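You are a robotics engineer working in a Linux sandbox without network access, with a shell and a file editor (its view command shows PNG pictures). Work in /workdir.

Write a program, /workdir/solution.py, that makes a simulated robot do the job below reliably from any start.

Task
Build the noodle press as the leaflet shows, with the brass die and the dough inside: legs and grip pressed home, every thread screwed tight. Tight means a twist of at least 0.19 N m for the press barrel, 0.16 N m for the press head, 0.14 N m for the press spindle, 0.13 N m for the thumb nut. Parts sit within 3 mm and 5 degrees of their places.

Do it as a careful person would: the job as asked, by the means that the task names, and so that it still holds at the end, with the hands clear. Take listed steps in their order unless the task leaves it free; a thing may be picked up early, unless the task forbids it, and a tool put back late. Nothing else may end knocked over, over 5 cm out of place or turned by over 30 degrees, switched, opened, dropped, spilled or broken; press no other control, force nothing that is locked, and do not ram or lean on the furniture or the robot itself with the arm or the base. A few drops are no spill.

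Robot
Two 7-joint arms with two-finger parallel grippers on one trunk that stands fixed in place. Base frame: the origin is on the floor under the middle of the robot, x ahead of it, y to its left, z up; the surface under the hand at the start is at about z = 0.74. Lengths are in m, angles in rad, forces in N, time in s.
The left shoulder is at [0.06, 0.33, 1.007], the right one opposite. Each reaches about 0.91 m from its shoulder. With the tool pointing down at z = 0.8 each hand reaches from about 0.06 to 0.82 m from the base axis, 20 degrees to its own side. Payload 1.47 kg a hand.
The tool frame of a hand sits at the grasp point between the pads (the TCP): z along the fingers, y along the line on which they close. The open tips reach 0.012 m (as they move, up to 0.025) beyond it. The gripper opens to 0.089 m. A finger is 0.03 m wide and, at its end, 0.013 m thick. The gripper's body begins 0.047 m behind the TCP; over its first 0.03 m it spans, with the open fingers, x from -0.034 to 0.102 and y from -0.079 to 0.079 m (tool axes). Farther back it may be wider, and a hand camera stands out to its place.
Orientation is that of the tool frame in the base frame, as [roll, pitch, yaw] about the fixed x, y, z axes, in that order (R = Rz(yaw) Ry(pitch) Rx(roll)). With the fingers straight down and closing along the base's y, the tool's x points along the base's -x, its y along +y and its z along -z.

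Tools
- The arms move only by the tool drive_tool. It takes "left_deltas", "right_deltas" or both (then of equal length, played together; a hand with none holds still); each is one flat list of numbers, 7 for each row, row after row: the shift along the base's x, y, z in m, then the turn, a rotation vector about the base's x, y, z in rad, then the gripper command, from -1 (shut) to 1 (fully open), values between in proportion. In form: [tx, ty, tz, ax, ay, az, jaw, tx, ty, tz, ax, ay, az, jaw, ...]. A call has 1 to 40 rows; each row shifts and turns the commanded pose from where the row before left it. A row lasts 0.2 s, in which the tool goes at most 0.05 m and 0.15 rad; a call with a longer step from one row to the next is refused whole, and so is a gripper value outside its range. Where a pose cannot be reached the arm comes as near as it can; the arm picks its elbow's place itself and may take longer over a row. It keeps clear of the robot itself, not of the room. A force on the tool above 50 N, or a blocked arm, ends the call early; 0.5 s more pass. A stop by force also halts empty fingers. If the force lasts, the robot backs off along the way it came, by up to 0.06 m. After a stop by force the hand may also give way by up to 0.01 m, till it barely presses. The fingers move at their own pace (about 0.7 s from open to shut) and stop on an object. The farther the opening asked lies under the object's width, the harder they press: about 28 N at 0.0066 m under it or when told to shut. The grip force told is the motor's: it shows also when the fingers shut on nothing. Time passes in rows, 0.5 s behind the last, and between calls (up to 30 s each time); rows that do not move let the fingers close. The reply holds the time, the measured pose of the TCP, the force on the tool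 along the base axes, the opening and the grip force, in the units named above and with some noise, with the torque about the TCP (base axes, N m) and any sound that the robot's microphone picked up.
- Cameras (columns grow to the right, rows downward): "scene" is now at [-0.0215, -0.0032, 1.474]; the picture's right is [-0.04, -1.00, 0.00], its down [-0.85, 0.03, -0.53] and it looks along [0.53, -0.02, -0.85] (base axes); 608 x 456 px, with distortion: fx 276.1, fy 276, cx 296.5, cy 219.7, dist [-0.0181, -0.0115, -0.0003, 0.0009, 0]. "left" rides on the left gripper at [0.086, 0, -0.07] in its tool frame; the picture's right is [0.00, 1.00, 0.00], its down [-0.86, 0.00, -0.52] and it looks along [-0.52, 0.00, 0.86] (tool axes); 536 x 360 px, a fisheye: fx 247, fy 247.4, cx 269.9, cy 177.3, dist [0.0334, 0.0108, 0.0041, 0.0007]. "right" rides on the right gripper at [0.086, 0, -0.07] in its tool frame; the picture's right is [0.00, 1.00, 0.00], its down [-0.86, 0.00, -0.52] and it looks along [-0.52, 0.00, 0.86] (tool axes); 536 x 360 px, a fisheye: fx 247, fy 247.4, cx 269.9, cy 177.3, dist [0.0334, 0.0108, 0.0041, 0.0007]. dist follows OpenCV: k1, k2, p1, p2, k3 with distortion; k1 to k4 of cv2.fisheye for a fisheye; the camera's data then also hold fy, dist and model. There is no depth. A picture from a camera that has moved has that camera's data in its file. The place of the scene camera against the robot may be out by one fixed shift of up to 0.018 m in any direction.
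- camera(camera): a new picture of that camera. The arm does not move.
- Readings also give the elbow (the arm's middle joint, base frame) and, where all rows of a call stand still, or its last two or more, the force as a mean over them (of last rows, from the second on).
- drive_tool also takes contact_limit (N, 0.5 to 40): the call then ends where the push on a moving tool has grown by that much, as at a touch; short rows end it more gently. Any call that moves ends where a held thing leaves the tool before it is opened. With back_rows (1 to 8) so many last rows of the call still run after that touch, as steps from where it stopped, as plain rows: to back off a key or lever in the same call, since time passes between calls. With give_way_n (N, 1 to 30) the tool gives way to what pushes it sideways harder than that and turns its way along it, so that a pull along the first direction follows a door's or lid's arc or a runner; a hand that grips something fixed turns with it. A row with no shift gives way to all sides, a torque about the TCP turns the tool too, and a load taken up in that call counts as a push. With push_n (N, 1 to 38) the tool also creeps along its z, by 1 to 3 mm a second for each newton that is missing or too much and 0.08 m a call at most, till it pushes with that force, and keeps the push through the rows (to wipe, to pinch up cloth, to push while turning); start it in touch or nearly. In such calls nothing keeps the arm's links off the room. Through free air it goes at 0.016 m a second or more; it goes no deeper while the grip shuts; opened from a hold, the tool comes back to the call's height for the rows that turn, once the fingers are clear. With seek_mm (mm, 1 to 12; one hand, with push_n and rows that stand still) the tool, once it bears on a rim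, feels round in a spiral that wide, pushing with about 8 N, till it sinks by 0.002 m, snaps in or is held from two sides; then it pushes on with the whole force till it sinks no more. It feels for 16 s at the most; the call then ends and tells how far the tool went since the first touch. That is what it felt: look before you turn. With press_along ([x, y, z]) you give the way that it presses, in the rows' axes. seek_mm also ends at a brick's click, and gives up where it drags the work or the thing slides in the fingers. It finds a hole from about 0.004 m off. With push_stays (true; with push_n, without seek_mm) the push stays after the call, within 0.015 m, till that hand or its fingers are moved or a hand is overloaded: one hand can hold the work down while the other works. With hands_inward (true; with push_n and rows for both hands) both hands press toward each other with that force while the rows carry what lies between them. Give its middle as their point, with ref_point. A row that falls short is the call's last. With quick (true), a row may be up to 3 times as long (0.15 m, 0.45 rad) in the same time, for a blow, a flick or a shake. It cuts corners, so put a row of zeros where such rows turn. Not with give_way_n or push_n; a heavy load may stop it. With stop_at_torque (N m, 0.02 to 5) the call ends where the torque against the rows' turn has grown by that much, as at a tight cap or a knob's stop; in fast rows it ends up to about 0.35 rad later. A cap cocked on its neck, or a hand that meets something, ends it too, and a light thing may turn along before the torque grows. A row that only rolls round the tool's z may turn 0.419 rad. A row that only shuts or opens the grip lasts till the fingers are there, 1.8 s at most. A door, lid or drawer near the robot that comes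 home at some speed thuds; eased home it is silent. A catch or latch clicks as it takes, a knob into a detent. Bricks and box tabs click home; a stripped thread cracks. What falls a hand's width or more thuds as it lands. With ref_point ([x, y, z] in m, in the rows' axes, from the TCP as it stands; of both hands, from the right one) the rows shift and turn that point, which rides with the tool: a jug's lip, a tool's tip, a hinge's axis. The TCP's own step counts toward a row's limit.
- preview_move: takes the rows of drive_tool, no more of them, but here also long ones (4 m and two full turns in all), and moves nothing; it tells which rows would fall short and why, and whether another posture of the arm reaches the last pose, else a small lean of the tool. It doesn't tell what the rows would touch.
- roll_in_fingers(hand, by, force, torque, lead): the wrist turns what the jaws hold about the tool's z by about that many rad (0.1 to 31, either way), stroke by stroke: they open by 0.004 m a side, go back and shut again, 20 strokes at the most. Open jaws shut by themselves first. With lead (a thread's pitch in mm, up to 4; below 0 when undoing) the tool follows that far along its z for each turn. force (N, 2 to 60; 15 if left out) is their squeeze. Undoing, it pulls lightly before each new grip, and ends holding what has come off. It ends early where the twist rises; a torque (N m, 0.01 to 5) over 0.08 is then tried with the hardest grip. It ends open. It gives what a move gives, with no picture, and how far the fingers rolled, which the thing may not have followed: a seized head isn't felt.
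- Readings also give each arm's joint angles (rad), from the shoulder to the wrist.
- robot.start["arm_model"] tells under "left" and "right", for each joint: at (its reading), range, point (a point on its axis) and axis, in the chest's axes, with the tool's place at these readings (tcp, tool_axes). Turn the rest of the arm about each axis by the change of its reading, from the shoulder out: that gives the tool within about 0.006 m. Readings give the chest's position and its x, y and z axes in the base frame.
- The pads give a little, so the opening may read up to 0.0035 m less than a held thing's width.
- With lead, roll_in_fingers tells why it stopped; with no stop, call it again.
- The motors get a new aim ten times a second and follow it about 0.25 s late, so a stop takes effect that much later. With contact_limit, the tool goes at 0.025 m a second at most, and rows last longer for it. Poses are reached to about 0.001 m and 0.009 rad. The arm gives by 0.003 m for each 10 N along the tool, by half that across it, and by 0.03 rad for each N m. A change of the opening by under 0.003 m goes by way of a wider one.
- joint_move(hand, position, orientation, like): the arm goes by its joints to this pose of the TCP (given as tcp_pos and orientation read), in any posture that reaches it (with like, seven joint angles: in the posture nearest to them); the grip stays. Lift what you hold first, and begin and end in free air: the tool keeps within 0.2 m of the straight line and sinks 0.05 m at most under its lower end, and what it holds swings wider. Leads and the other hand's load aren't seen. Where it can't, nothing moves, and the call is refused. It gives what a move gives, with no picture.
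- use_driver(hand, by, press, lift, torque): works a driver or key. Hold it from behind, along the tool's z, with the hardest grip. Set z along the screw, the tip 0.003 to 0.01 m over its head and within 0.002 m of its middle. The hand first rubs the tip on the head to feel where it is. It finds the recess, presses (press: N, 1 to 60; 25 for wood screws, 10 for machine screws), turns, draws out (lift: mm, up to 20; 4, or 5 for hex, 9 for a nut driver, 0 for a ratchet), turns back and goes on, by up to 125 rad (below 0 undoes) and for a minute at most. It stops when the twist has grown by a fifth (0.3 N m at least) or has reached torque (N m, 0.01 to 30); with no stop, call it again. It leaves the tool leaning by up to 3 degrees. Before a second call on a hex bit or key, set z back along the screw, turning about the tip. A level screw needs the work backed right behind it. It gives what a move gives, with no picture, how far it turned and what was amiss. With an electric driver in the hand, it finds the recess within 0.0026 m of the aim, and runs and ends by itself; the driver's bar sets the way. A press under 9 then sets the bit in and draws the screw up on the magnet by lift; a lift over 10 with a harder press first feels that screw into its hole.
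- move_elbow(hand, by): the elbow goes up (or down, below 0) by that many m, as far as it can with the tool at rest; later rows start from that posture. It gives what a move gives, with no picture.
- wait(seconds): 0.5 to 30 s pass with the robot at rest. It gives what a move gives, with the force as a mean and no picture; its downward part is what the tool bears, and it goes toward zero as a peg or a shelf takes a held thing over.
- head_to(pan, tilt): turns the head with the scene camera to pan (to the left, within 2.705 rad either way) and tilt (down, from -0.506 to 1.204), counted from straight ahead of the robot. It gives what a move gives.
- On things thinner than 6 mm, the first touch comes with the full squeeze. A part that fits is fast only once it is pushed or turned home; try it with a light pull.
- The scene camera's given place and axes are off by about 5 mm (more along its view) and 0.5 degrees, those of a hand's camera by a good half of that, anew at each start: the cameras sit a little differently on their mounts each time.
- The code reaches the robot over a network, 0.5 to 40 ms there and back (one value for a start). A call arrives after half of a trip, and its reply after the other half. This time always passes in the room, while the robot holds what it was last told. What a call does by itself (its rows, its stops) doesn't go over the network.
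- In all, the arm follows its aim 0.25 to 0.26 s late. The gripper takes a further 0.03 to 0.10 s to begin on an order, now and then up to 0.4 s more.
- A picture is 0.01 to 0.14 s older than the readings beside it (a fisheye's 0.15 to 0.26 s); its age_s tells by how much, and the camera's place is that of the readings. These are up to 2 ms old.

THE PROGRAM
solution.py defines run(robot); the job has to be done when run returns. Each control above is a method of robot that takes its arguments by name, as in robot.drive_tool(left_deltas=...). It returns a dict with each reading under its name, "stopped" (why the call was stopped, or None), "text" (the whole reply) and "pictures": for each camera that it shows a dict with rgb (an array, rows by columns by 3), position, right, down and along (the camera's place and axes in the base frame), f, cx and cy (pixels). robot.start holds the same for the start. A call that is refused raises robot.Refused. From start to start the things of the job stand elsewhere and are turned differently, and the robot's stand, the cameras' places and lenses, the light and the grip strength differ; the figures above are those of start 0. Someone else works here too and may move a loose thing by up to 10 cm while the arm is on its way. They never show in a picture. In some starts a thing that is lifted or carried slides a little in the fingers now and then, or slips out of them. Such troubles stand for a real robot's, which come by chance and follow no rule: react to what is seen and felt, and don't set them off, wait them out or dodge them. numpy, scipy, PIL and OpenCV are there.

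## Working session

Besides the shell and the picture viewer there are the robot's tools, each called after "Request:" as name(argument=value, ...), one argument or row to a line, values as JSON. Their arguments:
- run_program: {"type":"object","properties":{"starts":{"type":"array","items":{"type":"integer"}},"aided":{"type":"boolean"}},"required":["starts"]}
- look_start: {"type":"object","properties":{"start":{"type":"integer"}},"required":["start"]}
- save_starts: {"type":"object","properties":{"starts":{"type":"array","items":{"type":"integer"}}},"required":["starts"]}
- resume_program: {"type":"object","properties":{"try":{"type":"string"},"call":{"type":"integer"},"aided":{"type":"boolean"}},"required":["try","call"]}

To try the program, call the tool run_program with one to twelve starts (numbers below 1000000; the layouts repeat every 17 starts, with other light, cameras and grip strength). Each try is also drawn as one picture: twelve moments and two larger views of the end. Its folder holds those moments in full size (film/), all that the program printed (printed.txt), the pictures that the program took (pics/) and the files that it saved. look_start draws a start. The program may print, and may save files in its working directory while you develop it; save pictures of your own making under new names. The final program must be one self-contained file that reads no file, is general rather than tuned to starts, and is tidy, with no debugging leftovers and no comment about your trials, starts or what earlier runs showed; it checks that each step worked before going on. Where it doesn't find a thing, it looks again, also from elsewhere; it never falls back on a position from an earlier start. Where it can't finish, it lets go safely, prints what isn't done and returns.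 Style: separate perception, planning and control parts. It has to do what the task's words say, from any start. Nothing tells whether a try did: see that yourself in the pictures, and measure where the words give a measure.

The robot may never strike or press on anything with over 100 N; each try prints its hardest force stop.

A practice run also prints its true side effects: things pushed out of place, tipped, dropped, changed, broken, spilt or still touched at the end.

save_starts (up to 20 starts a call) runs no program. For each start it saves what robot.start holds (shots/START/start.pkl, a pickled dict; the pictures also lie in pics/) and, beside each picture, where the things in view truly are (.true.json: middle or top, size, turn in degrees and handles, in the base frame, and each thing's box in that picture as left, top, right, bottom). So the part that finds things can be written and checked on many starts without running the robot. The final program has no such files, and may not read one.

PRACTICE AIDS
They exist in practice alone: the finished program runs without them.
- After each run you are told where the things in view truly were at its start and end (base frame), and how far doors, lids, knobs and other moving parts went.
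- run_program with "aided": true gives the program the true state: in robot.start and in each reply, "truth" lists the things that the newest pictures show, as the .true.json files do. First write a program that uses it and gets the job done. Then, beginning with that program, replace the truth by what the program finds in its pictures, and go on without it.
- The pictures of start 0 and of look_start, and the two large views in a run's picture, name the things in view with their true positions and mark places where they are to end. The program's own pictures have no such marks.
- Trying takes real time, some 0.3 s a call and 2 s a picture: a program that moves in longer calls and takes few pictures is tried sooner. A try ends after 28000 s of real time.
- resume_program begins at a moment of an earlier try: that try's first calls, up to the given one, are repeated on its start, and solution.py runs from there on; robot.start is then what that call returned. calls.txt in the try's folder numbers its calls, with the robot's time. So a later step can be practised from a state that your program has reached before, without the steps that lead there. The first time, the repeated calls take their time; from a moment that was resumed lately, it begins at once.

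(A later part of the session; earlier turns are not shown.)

```bash
cd /workdir; cat src/32_search.py src/34_world.py
```

```text
def orientations(shape, tilts, step=0.35):
    """The orientations at these tilts that look different from one another."""
    spins = np.arange(0, shape.period - 0.01, step * 0.75) if shape.period > 2 else [0.0]
    for tilt in tilts:
        count = max(1, round(2 * math.pi * math.sin(tilt) / step))
        for bearing in np.arange(count) * 2 * math.pi / count:
            for spin in spins:
                yield yaw_turn(bearing) @ turn([0, tilt, 0]) @ yaw_turn(spin)


def depth_picture(view, body):
    """How far from the camera the body is at each pixel; infinite beside it."""
    points = body.points()
    pixels = np.round(view.project(points)).astype(int)
    distances = np.linalg.norm(points - view.camera.p, axis=1)
    inside = ((pixels >= 0) & (pixels < view.size)).all(1)
    depth = np.full(view.size[::-1], np.inf, np.float32)
    if inside.any():
        np.minimum.at(depth, (pixels[inside, 1], pixels[inside, 0]), distances[inside])
        gaps = math.ceil(1.2 * body.shape.spacing * view.focal[0] / distances[inside].min())
        depth = cv2.dilate(cv2.erode(depth, np.ones((2 * gaps + 3,) * 2)), np.ones((2 * gaps + 1,) * 2))
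    return depth


def gap_between(body, other):
    if np.linalg.norm(other.middle - body.middle) > 0.25:
        return 1.0
    return cKDTree(other.points()).query(body.points())[0].min() - other.shape.spacing / 2


class Patch:
    """What one view shows round a spot, on a square grid across the line of sight."""

    def __init__(self, view, evidence, depth, shape, spot, reach):
        self.shape, self.spot, self.cell = shape, spot, max(1.25 * shape.spacing, 2 * MM)
        self.distance = np.linalg.norm(spot - view.camera.p)
        self.axes = swing(UP, (spot - view.camera.p) / self.distance)
        self.half = math.ceil(1.1 * np.linalg.norm(shape.surface() - shape.middle, axis=1).max() / self.cell) + 3
        self.reach = math.ceil(reach / self.cell)
        line = np.arange(-self.half - self.reach, self.half + self.reach + 1) * self.cell
        pixels = view.project(spot + line[:, None, None] * self.axes[:, 0] + line[:, None] * self.axes[:, 1])
        in_front = cv2.remap(depth, pixels.astype(np.float32), None, cv2.INTER_NEAREST) < self.distance - 0.01
        self.evidence = view.sample(evidence, pixels, cv2.BORDER_CONSTANT) * ~in_front
        self.shown = float(np.mean(self.evidence != 0))

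    def template(self, R):
        """Positive over the part's silhouette and negative in a band round it."""
        local = (self.shape.coloured() - self.shape.middle) @ (R.T @ self.axes)
        cells = np.round(local[:, :2] / (self.cell * (1 + local[:, 2:] / self.distance))).astype(int) + self.half
        inside = np.zeros((2 * self.half + 1,) * 2, np.uint8)
        inside[tuple(np.clip(cells, 0, 2 * self.half).T)] = 1
        inside = cv2.morphologyEx(inside, cv2.MORPH_CLOSE, np.ones((3, 3)))
        band = cv2.dilate(inside, np.ones((5, 5))) - inside
        return (inside / inside.sum() - band / max(1, band.sum())).astype(np.float32)

    def contrast(self, R, middles):
        """How well the part's colour fills its silhouette and stops at it, with its middle at these places."""
        scores = cv2.matchTemplate(self.evidence, self.template(R), cv2.TM_CCORR)
        local = (middles - self.spot).astype(np.float32) @ self.axes.astype(np.float32)
        cells = local[..., 1::-1] / (self.cell * (1 + local[..., 2:] / self.distance)) + self.reach
        return View.sample(scores, cells, cv2.BORDER_CONSTANT)


class Search:
    """Looks for parts in some views, in what the bodies known so far leave unexplained."""

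    CELL = 0.005
    LEVELS = np.arange(0.008, 0.11, 0.01)

    def __init__(self, views, board, clutter, known, near=None):
        self.views, self.board, self.clutter, self.near, self.known = views, board, clutter, near, []
        self.depths = [np.full(view.size[::-1], np.inf, np.float32) for view in views]
        self.taken = [{} for _ in views]
        self._evidence, self._votes = {}, {}
        for body in known:
            self.explain(body)

    def ground(self):
        """A grid on the table round the board, or round the place that the search is near."""
        low, high = np.array([-0.235, -0.5]), np.array([0.33, 0.5])
        if self.near is not None:
            centre = np.clip(self.board.pose.local(self.near)[:2], low, high)
            low, high = np.maximum(low, centre - 0.16), np.minimum(high, centre + 0.16)
        return self.board.pose.apply(level_grid(low, high, self.CELL, 0.0))

    def free(self):
        return cKDTree(self.clutter[:, :2]).query(self.ground[..., :2])[0] > 0.008

    def sight_lines(self):
        """For each view, the pixels and the distances of the levels over the grid."""
        points = (self.ground + self.LEVELS[:, None, None, None] * UP).reshape(-1, *self.ground.shape[1:])
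        return [(view.project(points).astype(np.float32),
                 np.linalg.norm(points - view.camera.p, axis=-1).astype(np.float32)) for view in self.views]

    def explain(self, body):
        self.known.append(body)
        for view, depth, taken in zip(self.views, self.depths, self.taken):
            own = depth_picture(view, body)
            np.minimum(depth, own, out=depth)
            for colour in lookalikes(body.shape.colour):
                taken[colour] = np.isfinite(own) | taken.get(colour, False)
        self._evidence, self._votes = {}, {}

    def evidence(self, colour):
        """For each view, from -0.5 to 0.5 how each pixel speaks for the colour; 0 where it tells nothing."""
        if colour not in self._evidence:
            self._evidence[colour] = [
                ((view.chance(colour) - 0.5) * view.open_pixels() * np.logical_not(taken.get(colour, False)))
                .astype(np.float32) for view, taken in zip(self.views, self.taken)]
        return self._evidence[colour]

    def spots(self, shape, count):
        """Places over which most views agree on the part's colour, in a blob of about its size."""
        if shape.colour not in self._votes:
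            total = weight = 0.0
            for evidence, depth, (pixels, distance) in zip(self.evidence(shape.colour), self.depths, self.sight_lines):
                said = View.sample(evidence, pixels, cv2.BORDER_CONSTANT)
                counts = (said != 0) & (cv2.remap(depth, pixels, None, cv2.INTER_NEAREST) > distance - 0.01)
                counts = counts * (0.3 / np.maximum(distance, 0.2)) ** 2
                total, weight = total + counts * (said + 0.5), weight + counts
            self._votes[shape.colour] = (total / (weight + 0.3)).reshape(len(self.LEVELS), *self.free.shape) ** 2
        plan = self._votes[shape.colour][self.LEVELS < shape.height + 0.035].max(0) * self.free
        blur = 0.22 * (shape.high - shape.low)[:2].min() / self.CELL + 0.4
        blobs = ndimage.gaussian_filter(plan, blur) - 0.7 * ndimage.gaussian_filter(plan, 2 * blur)
        peaks = np.argwhere((blobs == ndimage.maximum_filter(blobs, 5)) & (blobs > 0.03))
        return [self.ground[i, j] for i, j in sorted(peaks, key=lambda peak: -blobs[tuple(peak)])[:count]]

    def nearest_views(self, point, count=6):
        """The numbers of the nearest views that show a point."""
        numbers = [i for i, view in enumerate(self.views) if view.sees(point[None])[0]]
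        return sorted(numbers, key=lambda i: np.linalg.norm(self.views[i].camera.p - point))[:count]

    def patches(self, shape, spot, reach):
        return [Patch(self.views[i], self.evidence(shape.colour)[i], self.depths[i], shape, spot, reach)
                for i in self.nearest_views(spot)]

    def floors(self, places, margin):
        """The lowest and the highest floor within the margin of these places."""
        low, high = np.full((2, len(places)), TABLE)
        for body in [self.board] + self.known:
            local = body.pose.local(places)
            if body.shape is BASE:
                beyond, levels = np.hypot(local[:, 0], local[:, 1]) - BASE.high[0], (0.008, 0.008)
            elif body.shape in (BOARD, RACK):
                beyond = (np.abs(local[:, :2]) - body.shape.high[:2]).max(1)
                levels = (RACK_HOLES if body.shape is RACK else BOARD.height, body.shape.height)
            else:
                continue
            low[beyond < -margin], high[beyond < margin] = body.pose.p[2] + np.array(levels)
        return np.array([low, high])

    def guess(self, shape, spot, span, turns, steps=()):
        """Score and body of the pose near a spot, resting on one of the floors, whose silhouettes fit best.

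        The best of the given orientations is then varied by those steps.
        """
        patches = self.patches(shape, spot, span + 0.015)
        if not patches:
            return 0.0, None
        places = spot * [1, 1, 0] + level_grid((-span, -span), (span, span), patches[0].cell, 0.0).reshape(-1, 3)
        places = places + self.floors(places, 0.025 if steps else 0.004)[..., None] * UP

        def best_place(R):
            middles = places - ((shape.surface() - shape.middle) @ R[2]).min() * UP
            scores = sum(patch.contrast(R, middles) for patch in patches) / (len(patches) + 0.1)
            index = np.unravel_index(scores.argmax(), scores.shape)
            return scores[index], Pose(middles[index] - R @ shape.middle, R)

        score, pose = max(map(best_place, turns), key=lambda pair: pair[0])
        for step in steps if score > 0.15 else ():
            axes = [[math.cos(a), math.sin(a), 0] for a in THIRDS] + [UP] * (shape.period > 2)
            tries = [best_place(turn(sign * step * np.array(axis)) @ pose.R) for axis in axes for sign in (-1, 1)]
            score, pose = max(tries + [(score, pose)], key=lambda pair: pair[0])
        return score, Body(shape, pose)

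    def rate(self, body):
        """How well colour and edges together bear a body out, 0 to 1."""
        patches = self.patches(body.shape, body.middle, body.shape.spacing)
        contrast = sum(patch.contrast(body.pose.R, body.middle[None, None])[0, 0] for patch in patches)
        return (contrast / (sum(patch.shown for patch in patches) + 0.1) + body.support) / 2

    def sharpen(self, body, tie):
        """Fits a body to the edges; gives its rating and itself."""
        body.covers = [other for other in self.known if np.linalg.norm(other.middle - body.middle) < 0.16]
        views = [self.views[i] for i in self.nearest_views(body.middle)]
        refine([([body], views, tie)], reaches=(2.5, 2, 1.5, 1.5, 1, 0.8), coarse=2)
        return self.rate(body), body

    def propped(self, body):
        """Whether the board's edge or another thing could hold the body at a slant."""
        points = body.points()
        beyond = (np.abs(self.board.pose.local(points)[:, :2]) - BOARD.high[:2]).max(1)
        return beyond.min() < 0 < beyond.max() or any(gap_between(body, other) < 0.004 for other in self.known)

    def settle(self, body):
        """The body upright, unless the pictures clearly show it otherwise."""
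        shape = body.shape
        span = 0.006 + 0.15 * (shape.high - shape.low).max()
        _, upright = self.guess(shape, body.middle, span, [swing(body.pose.axis, UP) @ body.pose.R])
        options = [self.sharpen(upright or body, STANDING)]
        if body.pose.tilt > 1.2 or self.propped(body):
            _, varied = self.guess(shape, body.middle, span, [body.pose.R], (0.25, 0.15, 0.1))
            reversed_ = Body(shape, body.pose.turned(turn(math.pi * unit(np.cross(UP, body.pose.axis))), body.middle))
            for option in [body, varied or body] + [reversed_] * (body.pose.tilt > 1.2):
                rating, option = self.sharpen(Body(shape, option.pose), FREE)
                options += [(rating - 0.025, option)] * (option.pose.tilt > 0.1)
        return max(options, key=lambda pair: pair[0])[1]

    def clashes(self, body):
        points = body.points()
        return any(other.shape is not RACK and np.linalg.norm(other.middle - body.middle) < 0.15 and
                   cKDTree(other.points()).query(points, distance_upper_bound=0.003)[0].clip(0, 1).mean() < 0.7
                   for other in self.known)

    def candidates(self, shape, tilts, count):
        span = 0.008 + 0.2 * (shape.high - shape.low)[:2].max() + 0.35 * shape.height * math.sin(max(tilts))
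        height = 0.01 + shape.middle[2] * math.cos(np.mean(tilts))
        turns, steps = list(orientations(shape, tilts)), (0.2, 0.12) * (max(tilts) > 0)
        guesses = [self.guess(shape, spot + height * UP, span, turns, steps) for spot in self.spots(shape, count)]
        guesses.sort(key=lambda pair: -pair[0])
        return [self.sharpen(body, FREE if steps else STANDING)
                for score, body in guesses[:2 + LOOSE_PARTS.count(shape)] if score > 0.15]

    def find(self, shapes):
        """Bodies for as many of these shapes as can be told; the surest are settled first."""
        missing, found = list(shapes), []
        for tilts, needed in (((0.0,), 0.6), ((0.0, 0.35), 0.58), ((0.0, 0.4, 0.8, 1.2, math.pi / 2), 0.45)):
            candidates = [pair for shape in dict.fromkeys(missing)
                          for pair in self.candidates(shape, tilts, len(missing) // 2 + 3)]
            for _, body in sorted(candidates, key=lambda pair: -pair[0]):
                if body.shape in missing and not self.clashes(body) and self.rate(body) > needed:
                    body = self.settle(body)
                    body.rating = self.rate(body)
                    body.sure = body.pose.tilt < 0.02 and body.rating > 0.56
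                    missing.remove(body.shape)
                    found.append(body)
                    self.explain(body)
        return found

IN_PLACE = stiffness([0.0007, 0.0007, 0.004], [0.04, 0.04, 0.1])
ON_PARENT = stiffness([0.0007, 0.0007, 1e-5], [1e-4, 1e-4, 0.05])
TURNING = stiffness([0.0004, 0.0004, 0.0005], [1e-4, 1e-4, 0.5])
PROPPED = stiffness([0.005, 0.005, 1e-4], [0.02, 0.02, 0.02])
LOOSELY_FITTED = (DISH, DIE, DOUGH, PISTON, CRANK, GRIP)      # these do not tell where the press stands
CRANK_DROOP = 0.17      # until the nut is on, the crank hangs askew on its square


class Trouble(Exception):
    """Something did not go as planned."""


class World:
    """What is known of the table and the things on it."""

    def __init__(self, views):
        """Reads a survey of the table; things that stand upright also calibrate the cameras."""
        mounts = list(dict.fromkeys(view.mount for view in views))
        for mount in mounts:
            mount.balance([view for view in views if view.mount is mount])
        self.board = find_board(views)
        self.rack = self.board and find_rack(views, self.board)
        if not self.rack:
            raise Trouble("the board with its rack is not to be seen")
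        self.clutter = find_clutter(views, self.board)
        self.press, self.loose = [], []
        self.press = self.search(views).find([BASE])
        if not self.press:
            raise Trouble("the base is not to be seen")
        self.press[0].pose = Pose([*self.press[0].pose.p[:2], self.board.top[2]], yaw_turn(self.press[0].pose.yaw))
        self.calibrate(views, mounts, (3, 3, 2, 1.5, 1, 1))
        self.loose = self.search(views).find(self.missing())
        self.calibrate(views, mounts, (1.5, 1, 0.8))

    @property
    def bodies(self):
        return [self.rack] + self.press + self.loose

    def fitted(self, shape):
        return next(body for body in self.press if body.shape is shape)

    def loose_parts(self, shape):
        return [body for body in self.loose if body.shape is shape]

    def missing(self):
        shapes = list(LOOSE_PARTS)
        for body in self.press + self.loose:
            shapes.remove(body.shape)
        return shapes

    def on_board(self, points, margin=0.0):
        return (np.abs(self.board.pose.local(points)[..., :2]) < BOARD.high[:2] - margin).all(-1)

    def search(self, views, without=(), near=None):
        return Search(views, self.board, self.clutter, [body for body in self.bodies if body not in without], near)

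    def cover(self, bodies, extra=()):
        """Tells these bodies what may hide them."""
        for body in bodies:
            body.covers = [other for other in self.bodies + list(extra)
                           if other is not body and np.linalg.norm(other.middle - body.middle) < 0.25]

    def calibrate(self, views, mounts, reaches):
        standing = [body for body in self.bodies if body.pose.tilt < 0.02]
        self.cover(standing)
        refine([([body], views, STANDING) for body in [self.board] + standing], reaches, mounts)

    def confirm(self, body, views):
        """Whether a loose part still lies where it was; its pose is measured anew."""
        seen = Body(body.shape, body.pose)
        rating, _ = self.search(views, [body]).sharpen(seen, STANDING if body.pose.tilt < 0.02 else PROPPED)
        there = rating > 0.5 and np.linalg.norm(seen.middle - body.middle) < 0.006
        if there:
            body.pose = seen.pose
        body.rating = rating
        return there

    def revise(self, views):
        """After a new survey: finds the press, and the loose parts that are no longer where they were."""
        if not self.locate_press(views):
            self.find_press(views)
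        self.loose = [body for body in self.loose if body.sure and self.confirm(body, views)]
        self.loose += self.search(views).find(self.missing())

    def find_near(self, shape, views, place):
        """Looks for a part in close views of a place, and for those of its neighbours that have gone from theirs."""
        gone = [body for body in self.loose
                if np.linalg.norm(body.middle - place) < 0.1 and not (body.sure and self.confirm(body, views))]
        found = self.search(views, gone, place).find([shape] + [body.shape for body in gone])
        shapes = [body.shape for body in found]
        for body in gone:
            body.sure = False
            if body.shape in shapes:
                shapes.remove(body.shape)
                self.loose.remove(body)
        for body in found:
            body.sure = np.linalg.norm(body.middle - place) < 0.1
        self.loose += found
        return shape in shapes

    def locate_press(self, views, held=()):
        """Measures where the press stands; false, with nothing changed, if it is not about where it was."""
        frame = [body for body in self.press if body.shape not in LOOSELY_FITTED]
        copies = [Body(body.shape, body.pose) for body in frame]
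        self.cover(frame, held)
        for copy, body in zip(copies, frame):
            copy.covers = body.covers
        refine([(copies, views, STANDING)], (2.5, 2, 1.5, 1, 1, 0.8))
        self.press_support = sum(copy.support * copy.shown for copy in copies) / sum(copy.shown + 1 for copy in copies)
        there = self.press_support > 0.3 and np.linalg.norm(copies[0].pose.p - frame[0].pose.p) < 0.005
        if there:
            self.move_press(copies[0].pose)
        return there

    def move_press(self, pose):
        change = pose @ self.press[0].pose.inverse()
        for body in self.press:
            body.pose = change @ body.pose

    def find_press(self, views):
        """Looks for the base anew; of its three like turns, takes the one at which the parts on it show."""
        old = self.press[0].pose
        found = self.search(views, self.press + self.loose).find([BASE])
        if not found:
            raise Trouble("the base is not to be seen")
        yaw = old.yaw + wrap(found[0].pose.yaw - old.yaw, BASE.period)
        options = []
        for third in THIRDS:
            self.move_press(Pose([*found[0].pose.p[:2], old.p[2]], yaw_turn(yaw + third)))
            self.locate_press(views)
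            self.cover(self.press)
            refine([(self.press, views, STANDING)], (0.8,))
            options.append((sum(body.support for body in self.press) + 0.2 * (third == 0), self.press[0].pose))
        self.move_press(max(options, key=lambda option: option[0])[1])

    def seat_of(self, step, views=(), held=()):
        """The pose at which a step's part is to end, measured on its parent in these views."""
        parent = Body(step.parent, self.fitted(step.parent).pose)
        if views:
            self.cover([self.fitted(step.parent)], held)
            parent.covers = self.fitted(step.parent).covers
            refine([([parent], views, ON_PARENT)], (1.5, 1, 0.8))
        return parent.pose @ step.seat

    def measure_turn(self, body, views, offsets):
        """Measures how a part of the press is turned about its axis, starting from these offsets."""
        self.cover([body])
        tries = [Body(body.shape, body.pose @ Pose(R=yaw_turn(offset)), body.covers) for offset in offsets]
        for attempt in tries:
            refine([([attempt], views, TURNING)], (2, 1.5, 1, 0.8))
        body.pose = Pose(body.pose.p, yaw_turn(max(tries, key=lambda attempt: attempt.support).pose.yaw))

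    def measure_fitted(self, body, step, views):
        """The part as the views show it at or over its seat."""
        self.cover([body])
        start = body.pose @ Pose(R=turn([0, CRANK_DROOP * (body.shape is CRANK), 0]))
        heights = np.arange(0, min(step.entry, 0.02) + 0.003, 0.005)
        tries = [Body(body.shape, start.raised(height), body.covers) for height in heights]
        for attempt in tries:
            refine([([attempt], views, IN_PLACE)], (2, 1.5, 1, 1, 0.8))
        tries[0].support += 0.04
        return max(tries, key=lambda attempt: attempt.support)


def measure_held(body, view, firm=True):
    """Measures how a part sits in the fingers, which leave it free only in the plane of their pads."""
    tool = view.tool
    tie = stiffness([0.002, 0.0005, 0.001], [0.01 if firm else 0.06, 0.04, 0.01 if firm else 0.06], tool.R)

    def fit(across, along, angle):
        pose = body.pose.turned(turn(angle * tool.R[:, 1]), tool.apply([0, 0, 0.015]))
        attempt = Body(body.shape, pose.shifted(tool.R @ [across, 0, along]))
        refine([([attempt], [view], tie)], (4, 3, 2, 1.5, 1, 0.8))
        return attempt

    best = fit(0, 0, 0)
    if best.support < 0.5:
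        slid = max((fit(across, along, angle) for across in (-0.004, 0, 0.004) for along in (0, 0.005, 0.01)
                    for angle in (-0.2, 0, 0.2)), key=lambda attempt: attempt.support)
        best = slid if slid.support > best.support + 0.08 else best
    body.pose, body.support = best.pose, best.support
```

```bash
cd /workdir; cat src/40_plan.py src/42_grasp.py
```

```text
# ======================================================================================
# PLANNING
# ======================================================================================

DOWN = np.diag([-1.0, 1.0, -1.0])      # fingers down, closing along y, the camera on the robot's side


def pointing_down(yaw):
    """The tool's orientation with the fingers down and the camera looking toward that bearing."""
    return yaw_turn(yaw) @ DOWN


class Kinematics:
    """An arm's joints. Postures are sought with the elbow up, in line with the hand, so it stays off the walls."""

    def __init__(self, start, hand):
        model = start["arm_model"][hand]
        self.zero, self.limits = np.array(model["at"]), np.array(model["range"])
        self.points, self.axes = np.array(model["point"]), unit(model["axis"])
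        self.tool = Pose(model["tcp"], Rotation.from_matrix(np.array(model["tool_axes"]).T).as_matrix())
        self.chest = Pose(start["chest position"], np.array(start["chest axes"]).T)
        self.shoulder = self.chest.apply(self.points[0])

    def forward(self, angles):
        """The tool's pose, and each joint's place and axis."""
        R, p = self.chest.R, self.chest.p
        points, axes = np.empty((7, 3)), np.empty((7, 3))
        for i in range(7):
            points[i], axes[i] = R @ self.points[i] + p, R @ self.axes[i]
            R = R @ turn(self.axes[i] * (angles[i] - self.zero[i]))
            p = points[i] - R @ self.points[i]
        return Pose(p, R) @ self.tool, points, axes

    def _first_guess(self, pose):
        wrist = pose.apply([0, 0, -0.2]) - self.shoulder
        bearing = math.atan2(wrist[1], wrist[0]) * np.sign(self.axes[0][2])
        stretch = np.clip((np.hypot(*wrist[:2]) - 0.25) / 0.45, 0, 1)
        angles = np.array([bearing, 1.3 * stretch - 0.4, 0, 2.7 - 1.6 * stretch, 0, 0.8 + 0.4 * stretch, 0])
        tool, _, axes = self.forward(angles)
        angles[6] = rotvec(swing(pose.axis, tool.axis) @ pose.R @ tool.R.T) @ axes[6]
        return angles

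    def solve(self, pose, near=None):
        """The joint angles for a pose, or None where it is out of easy reach.

        With near, the posture follows on from that one, so the wrist does not unwind on the way.
        """
        angles = self._first_guess(pose) if near is None else np.array(near, float)
        free = [0, 1, 3, 4, 5, 6]
        for _ in range(40):
            tool, points, axes = self.forward(angles)
            error = np.r_[pose.p - tool.p, 0.3 * cv2.Rodrigues(pose.R @ tool.R.T)[0].ravel()]
            if np.abs(error).max() < 2e-4:
                break
            jacobian = np.r_[np.cross(axes, tool.p - points).T, 0.3 * axes.T][:, free]
            step = jacobian.T @ np.linalg.solve(jacobian @ jacobian.T + 2e-4 * np.eye(6), error)
            angles[free] += step / max(1, np.abs(step).max() / 0.5)
        else:
            return None
        if near is None:
            angles[6] = wrap(angles[6])
        margins = np.array([0.1, 0.1, 0.1, 0.06, 0.1, 0.1, 0.12])
        within = (angles > self.limits[:, 0] + margins).all() and (angles < self.limits[:, 1] - margins).all()
        return angles if within and angles[3] > 0.75 else None


def hand_boxes(opening):
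    """Boxes round the whole hand with its camera, in the tool frame."""
    return finger_boxes(opening) + [(np.array([0.03, -0.025, -0.14]), np.array([0.104, 0.025, -0.048])),
                                    (np.array([-0.05, -0.05, -0.29]), np.array([0.05, 0.05, -0.16]))]


def box_distance(points, low, high):
    return np.linalg.norm(np.maximum(np.maximum(low - points, points - high), 0), axis=1)


def box_corners(low, high):
    return np.array([np.where([i & 1, i & 2, i & 4], high, low) for i in range(8)])


class Space:
    """The free room that one arm has among the things, the other arm and the walls."""

    LINK_RADIUS = 0.065

    def __init__(self, world, arm, other, without=None):
        self.world, self.kinematics = world, arm.kinematics
        tool, joints, _ = other.kinematics.forward(other.angles)
        chain = [joints[0] - 0.25 * UP, joints[1], joints[3], joints[5], joints[6], tool.apply([0.03, 0, -0.05])]
        spine = np.vstack([np.linspace(a, b, 10) for a, b in zip(chain, chain[1:])])
        shell = (spine[:, None] + 0.075 * np.vstack([np.eye(3), -np.eye(3)])).reshape(-1, 3)
        corners = world.board.pose.apply(box_corners(BOARD.low, BOARD.high - 1.5 * MM * UP)[[4, 5, 7, 6, 4]])
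        rim = np.vstack([np.linspace(a, b, 200) for a, b in zip(corners, corners[1:])])
        self.cloud = np.vstack([world.clutter, shell, rim] +
                               [body.points() for body in world.bodies if body is not without])
        self.tree = cKDTree(self.cloud)

    def height(self, points):
        """The least height of these points over the board or the table."""
        return (points[:, 2] - TABLE - BOARD.height * self.world.on_board(points, -0.003)).min()

    def hand_height(self, tool, opening):
        return self.height(tool.apply(np.vstack([box_corners(*box) for box in hand_boxes(opening)])))

    def hand_gap(self, tool, opening, cloud=None):
        """The hand's distance from the things, told up to 0.05 m."""
        local = tool.local(self.cloud if cloud is None else cloud)
        local = local[((local > [-0.1, -0.13, -0.34]) & (local < [0.155, 0.13, 0.075])).all(1)]
        return min(box_distance(local, *box).min(initial=0.05) for box in hand_boxes(opening))

    def arm_gap(self, angles):
        """The distance of forearm and wrist from the things and from the walls beside and behind the table."""
        _, joints, _ = self.kinematics.forward(angles)
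        spine = np.vstack([np.linspace(joints[3], joints[5], 8), np.linspace(joints[5], joints[6], 3)])
        walls = (np.array([0.42, 0.66]) - self.world.board.pose.local(spine)[:, :2]).min()
        return min(self.tree.query(spine, distance_upper_bound=0.2)[0].min(), walls) - self.LINK_RADIUS

    def gap(self, tool, angles, opening, load=None):
        """The least distance of arm, hand and load (points in the tool frame) from anything."""
        gap = min(self.hand_gap(tool, opening), self.hand_height(tool, opening), self.arm_gap(angles))
        if load is None:
            return gap
        points = tool.apply(load)
        return min(gap, self.height(points), self.tree.query(points, distance_upper_bound=0.05)[0].min())


class Pinch:
    """How the fingers take a part, in mm.

    width: the part's width there. tips: the point between the fingertips. face: the heights between which the pads
    can bear. room: what the open fingers leave on each side. roll: a sideways lean of the hand, for a slanted wall.
    """

    def __init__(self, width, tips, face, room=8, roll=0.0, spins=24):
        self.width, self.tips, self.face = width * MM, np.array(tips, float) * MM, np.array(face, float) * MM
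        self.opening, self.roll = self.width + 2 * room * MM, roll
        self.spins = np.arange(spins) * 2 * math.pi / spins


PINCHES = {
    LEG: Pinch(15.2, (0, 0, 26), (30, 68), 9),
    DISH: Pinch(3, (0, 44, 10), (10, 25), roll=-0.43),
    COLLAR: Pinch(53.4, (0, 0, 9.3), (8, 17), 7),
    DIE: Pinch(46.6, (0, 0, 11), (8, 18), 7),
    BARREL: Pinch(53.6, (0, 0, 42), (35, 74), 7),
    DOUGH: Pinch(38.4, (0, 0, 28), (14, 37)),
    PISTON: Pinch(15.8, (0, 0, 18), (14, 28)),
    HEAD: Pinch(31.8, (0, 0, 19), (18, 35)),
    SPINDLE: Pinch(28, (0, 0, 52), (56.5, 70.5), 9),
    CRANK: Pinch(21.8, (6, 0, 2), (0, 11), 7, spins=2),
    NUT: Pinch(25, (0, 0, 5), (3.5, 16), 7),
    GRIP: Pinch(21.8, (0, 0, 10), (14, 30), 7),
}
FITTING_TURN = {COLLAR: COLLAR.period, CRANK: SPINDLE.period}      # the turns after which these fit their seats again
TOPPLING = (LEG, SPINDLE)       # too slender to be stood on the board


class Grasp:
    """The tool's pose in a part's frame: spun about the part's axis and leaning about the line on which it closes."""

    def __init__(self, shape, spin, flip, lean, depth):
        self.pinch = pinch = PINCHES[shape]
        self.spin, self.lean, self.kind = spin, lean, (flip, lean, depth)
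        R = turn([pinch.roll, lean, 0]) @ yaw_turn(math.pi * flip) @ DOWN
        pivot = np.r_[pinch.tips[:2], pinch.face.mean()] if lean else pinch.tips
        tip = tip_reach(pinch.width)
        unspun = Pose(pivot + (depth - tip) * R[:, 2], R)
        self.tool = Pose(R=yaw_turn(spin)) @ unspun
        face = unspun.local([[*pinch.tips[:2], z] for z in np.arange(*pinch.face, MM)])
        self.hold = MM * np.count_nonzero((np.abs(face[:, 0]) < 0.015) & (face[:, 2] < tip))
        # How far back the hand stands when its fingertips are clear of the part.
        self.standoff = 0.015 + tip - self.tool.local(shape.surface())[:, 2].min()


class Move:
    """A planned carry: an arm takes a body with a grasp and brings it to a target pose."""

    def __init__(self, cost, arm, body, grasp, target):
        self.cost, self.arm, self.body, self.grasp, self.target = cost, arm, body, grasp, target
        self.final = False      # whether the target is the body's place in the press


def backed(tool, distance):
    return tool.shifted(-distance * tool.axis)


def cheapest(moves):
    return min((move for move in moves if move), key=lambda move: move.cost, default=None)


class Planner:
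    """Chooses hands, grasps and ways."""

    LEANS = [sign * math.radians(degrees) for degrees in (15, 30, 45, 60) for sign in (-1, 1)]
    STEEPEST = 1.08     # the tool's greatest angle from straight down
    HOVER = 0.02        # a carried part is looked at so far over its seat's entry

    def __init__(self, world, arms):
        self.world, self.arms = world, arms

    def space(self, arm, without=None):
        return Space(self.world, arm, next(other for other in self.arms if other is not arm), without)

    def stance_cost(self, space, poses, opening, least_gap):
        """The cost of coming to the first of these tool poses from the others; None where the arm cannot."""
        gap = min(space.hand_gap(pose, opening) for pose in poses)
        angles = space.kinematics.solve(poses[0]) if gap >= least_gap else None
        if angles is None:
            return None
        postures = [angles] + [space.kinematics.solve(pose, angles) for pose in poses[1:]]
        if any(posture is None or space.arm_gap(posture) < 0.01 for posture in postures):
            return None
        stretch = max(0.0, 1.4 - min(posture[3] for posture in postures))
        slant = math.acos(min(1.0, -poses[0].axis[2]))
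        return 3 * (1 - min(gap, 0.012) / 0.012) ** 2 + 0.05 * angles[6] ** 2 + 0.01 * angles[6] ** 4 + stretch + slant

    def picks(self, space, body, leans):
        """The grasps, with their costs, by which an arm can take a body up."""
        pinch, own = PINCHES[body.shape], body.points()
        downhill = body.pose.R[2, :2] if body.pose.tilt > 0.02 and not body.shape.period > 2 else (1, 0)
        for lean, flip, spin in itertools.product(leans, range(1 + bool(pinch.roll)), pinch.spins):
            spin += math.atan2(downhill[1], downhill[0])
            for depth in np.arange(10, -7, -2) * MM if lean else np.arange(0, -9, -2) * MM:
                grasp = Grasp(body.shape, spin, flip, lean, depth)
                tool = body.pose @ grasp.tool
                if -tool.axis[2] < math.cos(self.STEEPEST) or abs(tool.R[2, 1]) > 0.4 + abs(pinch.roll):
                    break
                if grasp.hold < 0.004 or min(space.hand_height(tool, opening)
                                             for opening in (pinch.width, pinch.opening)) < 0.001:
                    continue
                if space.hand_gap(tool, pinch.opening) < 0.002 or lean and space.hand_gap(tool, pinch.opening, own) < MM:
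                    continue
                cost = self.stance_cost(space, [tool, backed(tool, grasp.standoff), tool.raised(0.03)],
                                        pinch.opening, 0.002)
                if cost is not None:
                    yield cost + 0.5 * abs(lean) - 100 * (min(grasp.hold, 0.012) + min(depth, 0) / 2), grasp
                break

    def carries(self, arm, body, seats, leans, hover, turns, may_drop=False):
        """The cheapest move of a body to one of the seats, by an arm. turns: the spins at which it may arrive."""
        space, opening = self.space(arm, body), PINCHES[body.shape].width + 0.008
        picks = sorted(self.picks(space, body, leans), key=lambda pick: pick[0])[:12]
        for seat in seats:
            costs, moves = {}, []
            for (cost, grasp), spin in itertools.product(picks, turns):
                spin -= grasp.spin * (len(turns) > 4)
                target = seat @ Pose(R=yaw_turn(spin))
                drop = max(0.0, 0.001 - space.hand_height(target @ grasp.tool, opening))
                key = grasp.kind, round(wrap(spin + grasp.spin), 2)
                if key not in costs:
                    tool = (target @ grasp.tool).raised(drop)
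                    steep = -tool.axis[2] < math.cos(self.STEEPEST)
                    costs[key] = None if steep or drop > 0.012 * may_drop else self.stance_cost(
                        space, [tool, tool.raised(hover), backed(tool, grasp.standoff)], opening, 0.0005)
                if costs[key] is not None:
                    outward = target.apply(body.shape.middle)[0] - seat.p[0]
                    moves.append(Move(cost + costs[key] + 200 * drop + 20 * outward, arm, body, grasp,
                                      target.raised(drop)))
            yield cheapest(moves)

    def to_press(self, body, step):
        """A move straight to the step's seat, or None."""
        seat = self.world.seat_of(step).raised(step.rest)
        turns = np.arange(0, 6.28, FITTING_TURN.get(body.shape, math.pi / 12))
        for leans in [(0.0,)] + [self.LEANS] * (body.shape in TOPPLING):
            move = cheapest(next(self.carries(arm, body, [seat], leans, step.entry - step.rest + self.HOVER, turns))
                            for arm in self.arms)
            if move:
                move.final = True
                return move
        return None

    def free_spots(self, body, near):
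        """Upright poses on the board with room round them, the nearest to a place first."""
        reach = np.linalg.norm(body.shape.surface()[:, :2], axis=1).max()
        spots = self.world.board.pose.apply(level_grid((-0.12, -0.36), (0.13, 0.37), 0.02, BOARD.height).reshape(-1, 3))
        others = np.vstack([other.points() for other in self.world.bodies if other is not body])
        room = cKDTree(others[:, :2]).query(spots[:, :2])[0] - reach
        order = np.argsort(np.linalg.norm(spots - near, axis=1) + 4 * np.maximum(0, 0.06 - room))
        chosen = []
        for spot in spots[order[room[order] > 0.015]]:
            if all(np.linalg.norm(spot - other) > 0.05 for other in chosen):
                chosen.append(spot)
        return [Pose(spot) for spot in chosen[:12]]

    def to_board(self, body, step):
        """A move that stands a body on a free spot from which it can go to the press, or None."""
        spots = self.free_spots(body, self.world.press[0].pose.p)
        leans = [0.0] + self.LEANS * (body.pose.tilt > 0.02)
        turns = np.arange(0, 6.28, math.pi / 12)
        lying = body.pose
        for moves in zip(*[self.carries(arm, body, spots, leans, self.HOVER, turns, True) for arm in self.arms]):
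            move = cheapest(moves)
            if move:
                body.pose = Pose([*move.target.p[:2], self.world.board.top[2]], move.target.R)
                onward = self.to_press(body, step)
                body.pose = lying
                if onward:
                    return move
        return None

    def spot_for_load(self, arm):
        """A pose on the board at which an arm can put down what it holds, or None."""
        space, shape = self.space(arm), arm.load.shape
        for spot in self.free_spots(arm.load, arm.pose.p):
            options = []
            for yaw, tilt in itertools.product(np.arange(0, 6.28, math.pi / 6), {0.0, 1.2 * (shape in TOPPLING)}):
                target = spot @ Pose(R=yaw_turn(yaw) @ turn(tilt * arm.grip.R[1]))
                target = target.raised(spot.p[2] - target.apply(shape.surface())[:, 2].min())
                tool = arm.tool_for(target)
                drop = max(0.0, 0.001 - space.hand_height(tool, arm.opening))
                cost = self.stance_cost(space, [tool.raised(drop), tool.raised(drop + 0.04)], arm.opening + 0.008, 0.003)
                if cost is not None:
                    options.append((cost + 200 * drop, target.raised(drop)))
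            if options:
                return min(options, key=lambda option: option[0])[1]
        return None

    def regrasp(self, body):
        """A move that only takes hold of a body, along its axis."""
        return cheapest(Move(cost, arm, body, grasp, body.pose) for arm in self.arms
                        for cost, grasp in self.picks(self.space(arm, body), body, (0.0,)))

    # Ways through the free room

    def column(self, space, pose, angles, opening, load):
        """Stations (pose, angles, gap) from a pose upward, drawn toward the shoulder where the arm would not reach."""
        stations = [(pose, angles, space.gap(pose, angles, opening, load))]
        while pose.p[2] < 1.17:
            inward = unit((space.kinematics.shoulder - pose.p) * [1, 1, 0])
            for pull in np.arange(0, 0.06, 0.008):
                higher = pose.shifted(0.025 * UP + pull * inward)
                posture = space.kinematics.solve(higher, angles)
                if posture is not None:
                    break
            else:
                break
            pose, angles, gap = higher, posture, space.gap(higher, posture, opening, load)
            if gap < min(0.003, stations[-1][2] - MM):
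                break
            stations.append((pose, angles, gap))
        return stations

    @staticmethod
    def sweep(kinematics, start, end):
        """Poses and angles along the straight line between two postures."""
        count = math.ceil((np.abs(end - start) / [0.035, 0.04, 0.1, 0.05, 0.1, 0.07, 0.17]).max()) + 1
        return [(kinematics.forward(angles)[0], angles) for angles in np.linspace(start, end, count + 1)]

    def route(self, arm, goal, opening):
        """Three lists of stations that lead to a pose: up, across (the ends of straight joint moves), and down."""
        space, kinematics = self.space(arm), arm.kinematics
        load = arm.load and arm.grip.apply(arm.load.shape.surface()[::7])
        end = kinematics.solve(goal)
        if end is None:
            raise Trouble("a pose is out of reach")
        start = kinematics.solve(arm.pose, arm.angles)
        rise = self.column(space, arm.pose, arm.angles if start is None else start, arm.opening, load)
        fall = self.column(space, goal, end, opening, load)
        wanted, options = 0.02 if arm.load else 0.03, []

        def rate(ups, across, downs):
            gap = min(across[0][2], across[-1][2])
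            for (_, a, _), (_, b, _) in zip(across, across[1:]):
                for pose, angles in self.sweep(kinematics, a, b):
                    if gap > 0.003:
                        gap = min(gap, space.gap(pose, angles, arm.opening, load))
            options.append((gap, (ups, across, downs)))
            return gap

        for level in np.arange(max(rise[0][0].p[2], fall[0][0].p[2]) + MM, 1.22, 0.025):
            ups, downs = ([station for station in column if station[0].p[2] < level] for column in (rise, fall))
            if rate(ups[1:], [ups[-1], downs[-1]], downs[-2::-1]) >= wanted:
                return options[-1][1]
        folded = (rise[-1][1] + fall[-1][1]) / 2
        folded[1:6] = [-0.3, 0, 1.83, 0, 1.61]
        rate(rise[1:], [rise[-1], (kinematics.forward(folded)[0], folded, 1.0), fall[-1]], fall[-2::-1])
        gap, way = max(options, key=lambda option: option[0])
        if gap < 0.005:
            raise Trouble("there is no free way")
        return way

    def clear_above(self, arm, pose, opening, wanted=0.02):
        """The lowest reachable pose over this one with that much room round the hand, or None."""
        space = self.space(arm)
        inward = unit((arm.kinematics.shoulder - pose.p) * [1, 1, 0])
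        for height, pull in itertools.product(np.arange(0, 0.3, 0.02), np.arange(0, 0.1, 0.02)):
            shifted = pose.shifted(height * UP + pull * inward)
            angles = arm.kinematics.solve(shifted)
            if angles is not None and space.gap(shifted, angles, opening) >= wanted:
                return shifted
        return None

    def lookouts(self, place, opening):
        """An arm and up to three poses from which its camera sees a place closely from different sides."""
        arm = min(self.arms, key=lambda arm: np.linalg.norm(arm.kinematics.shoulder - place))
        bearing = math.atan2(*(place - arm.kinematics.shoulder)[1::-1])
        poses = [self.clear_above(arm, Pose(place + yaw_turn(yaw) @ [-0.025, 0, 0.085], pointing_down(yaw)), opening)
                 for yaw in bearing + math.pi + np.array([-2.1, 0, 2.1])]
        return arm, [pose for pose in poses if pose]
```

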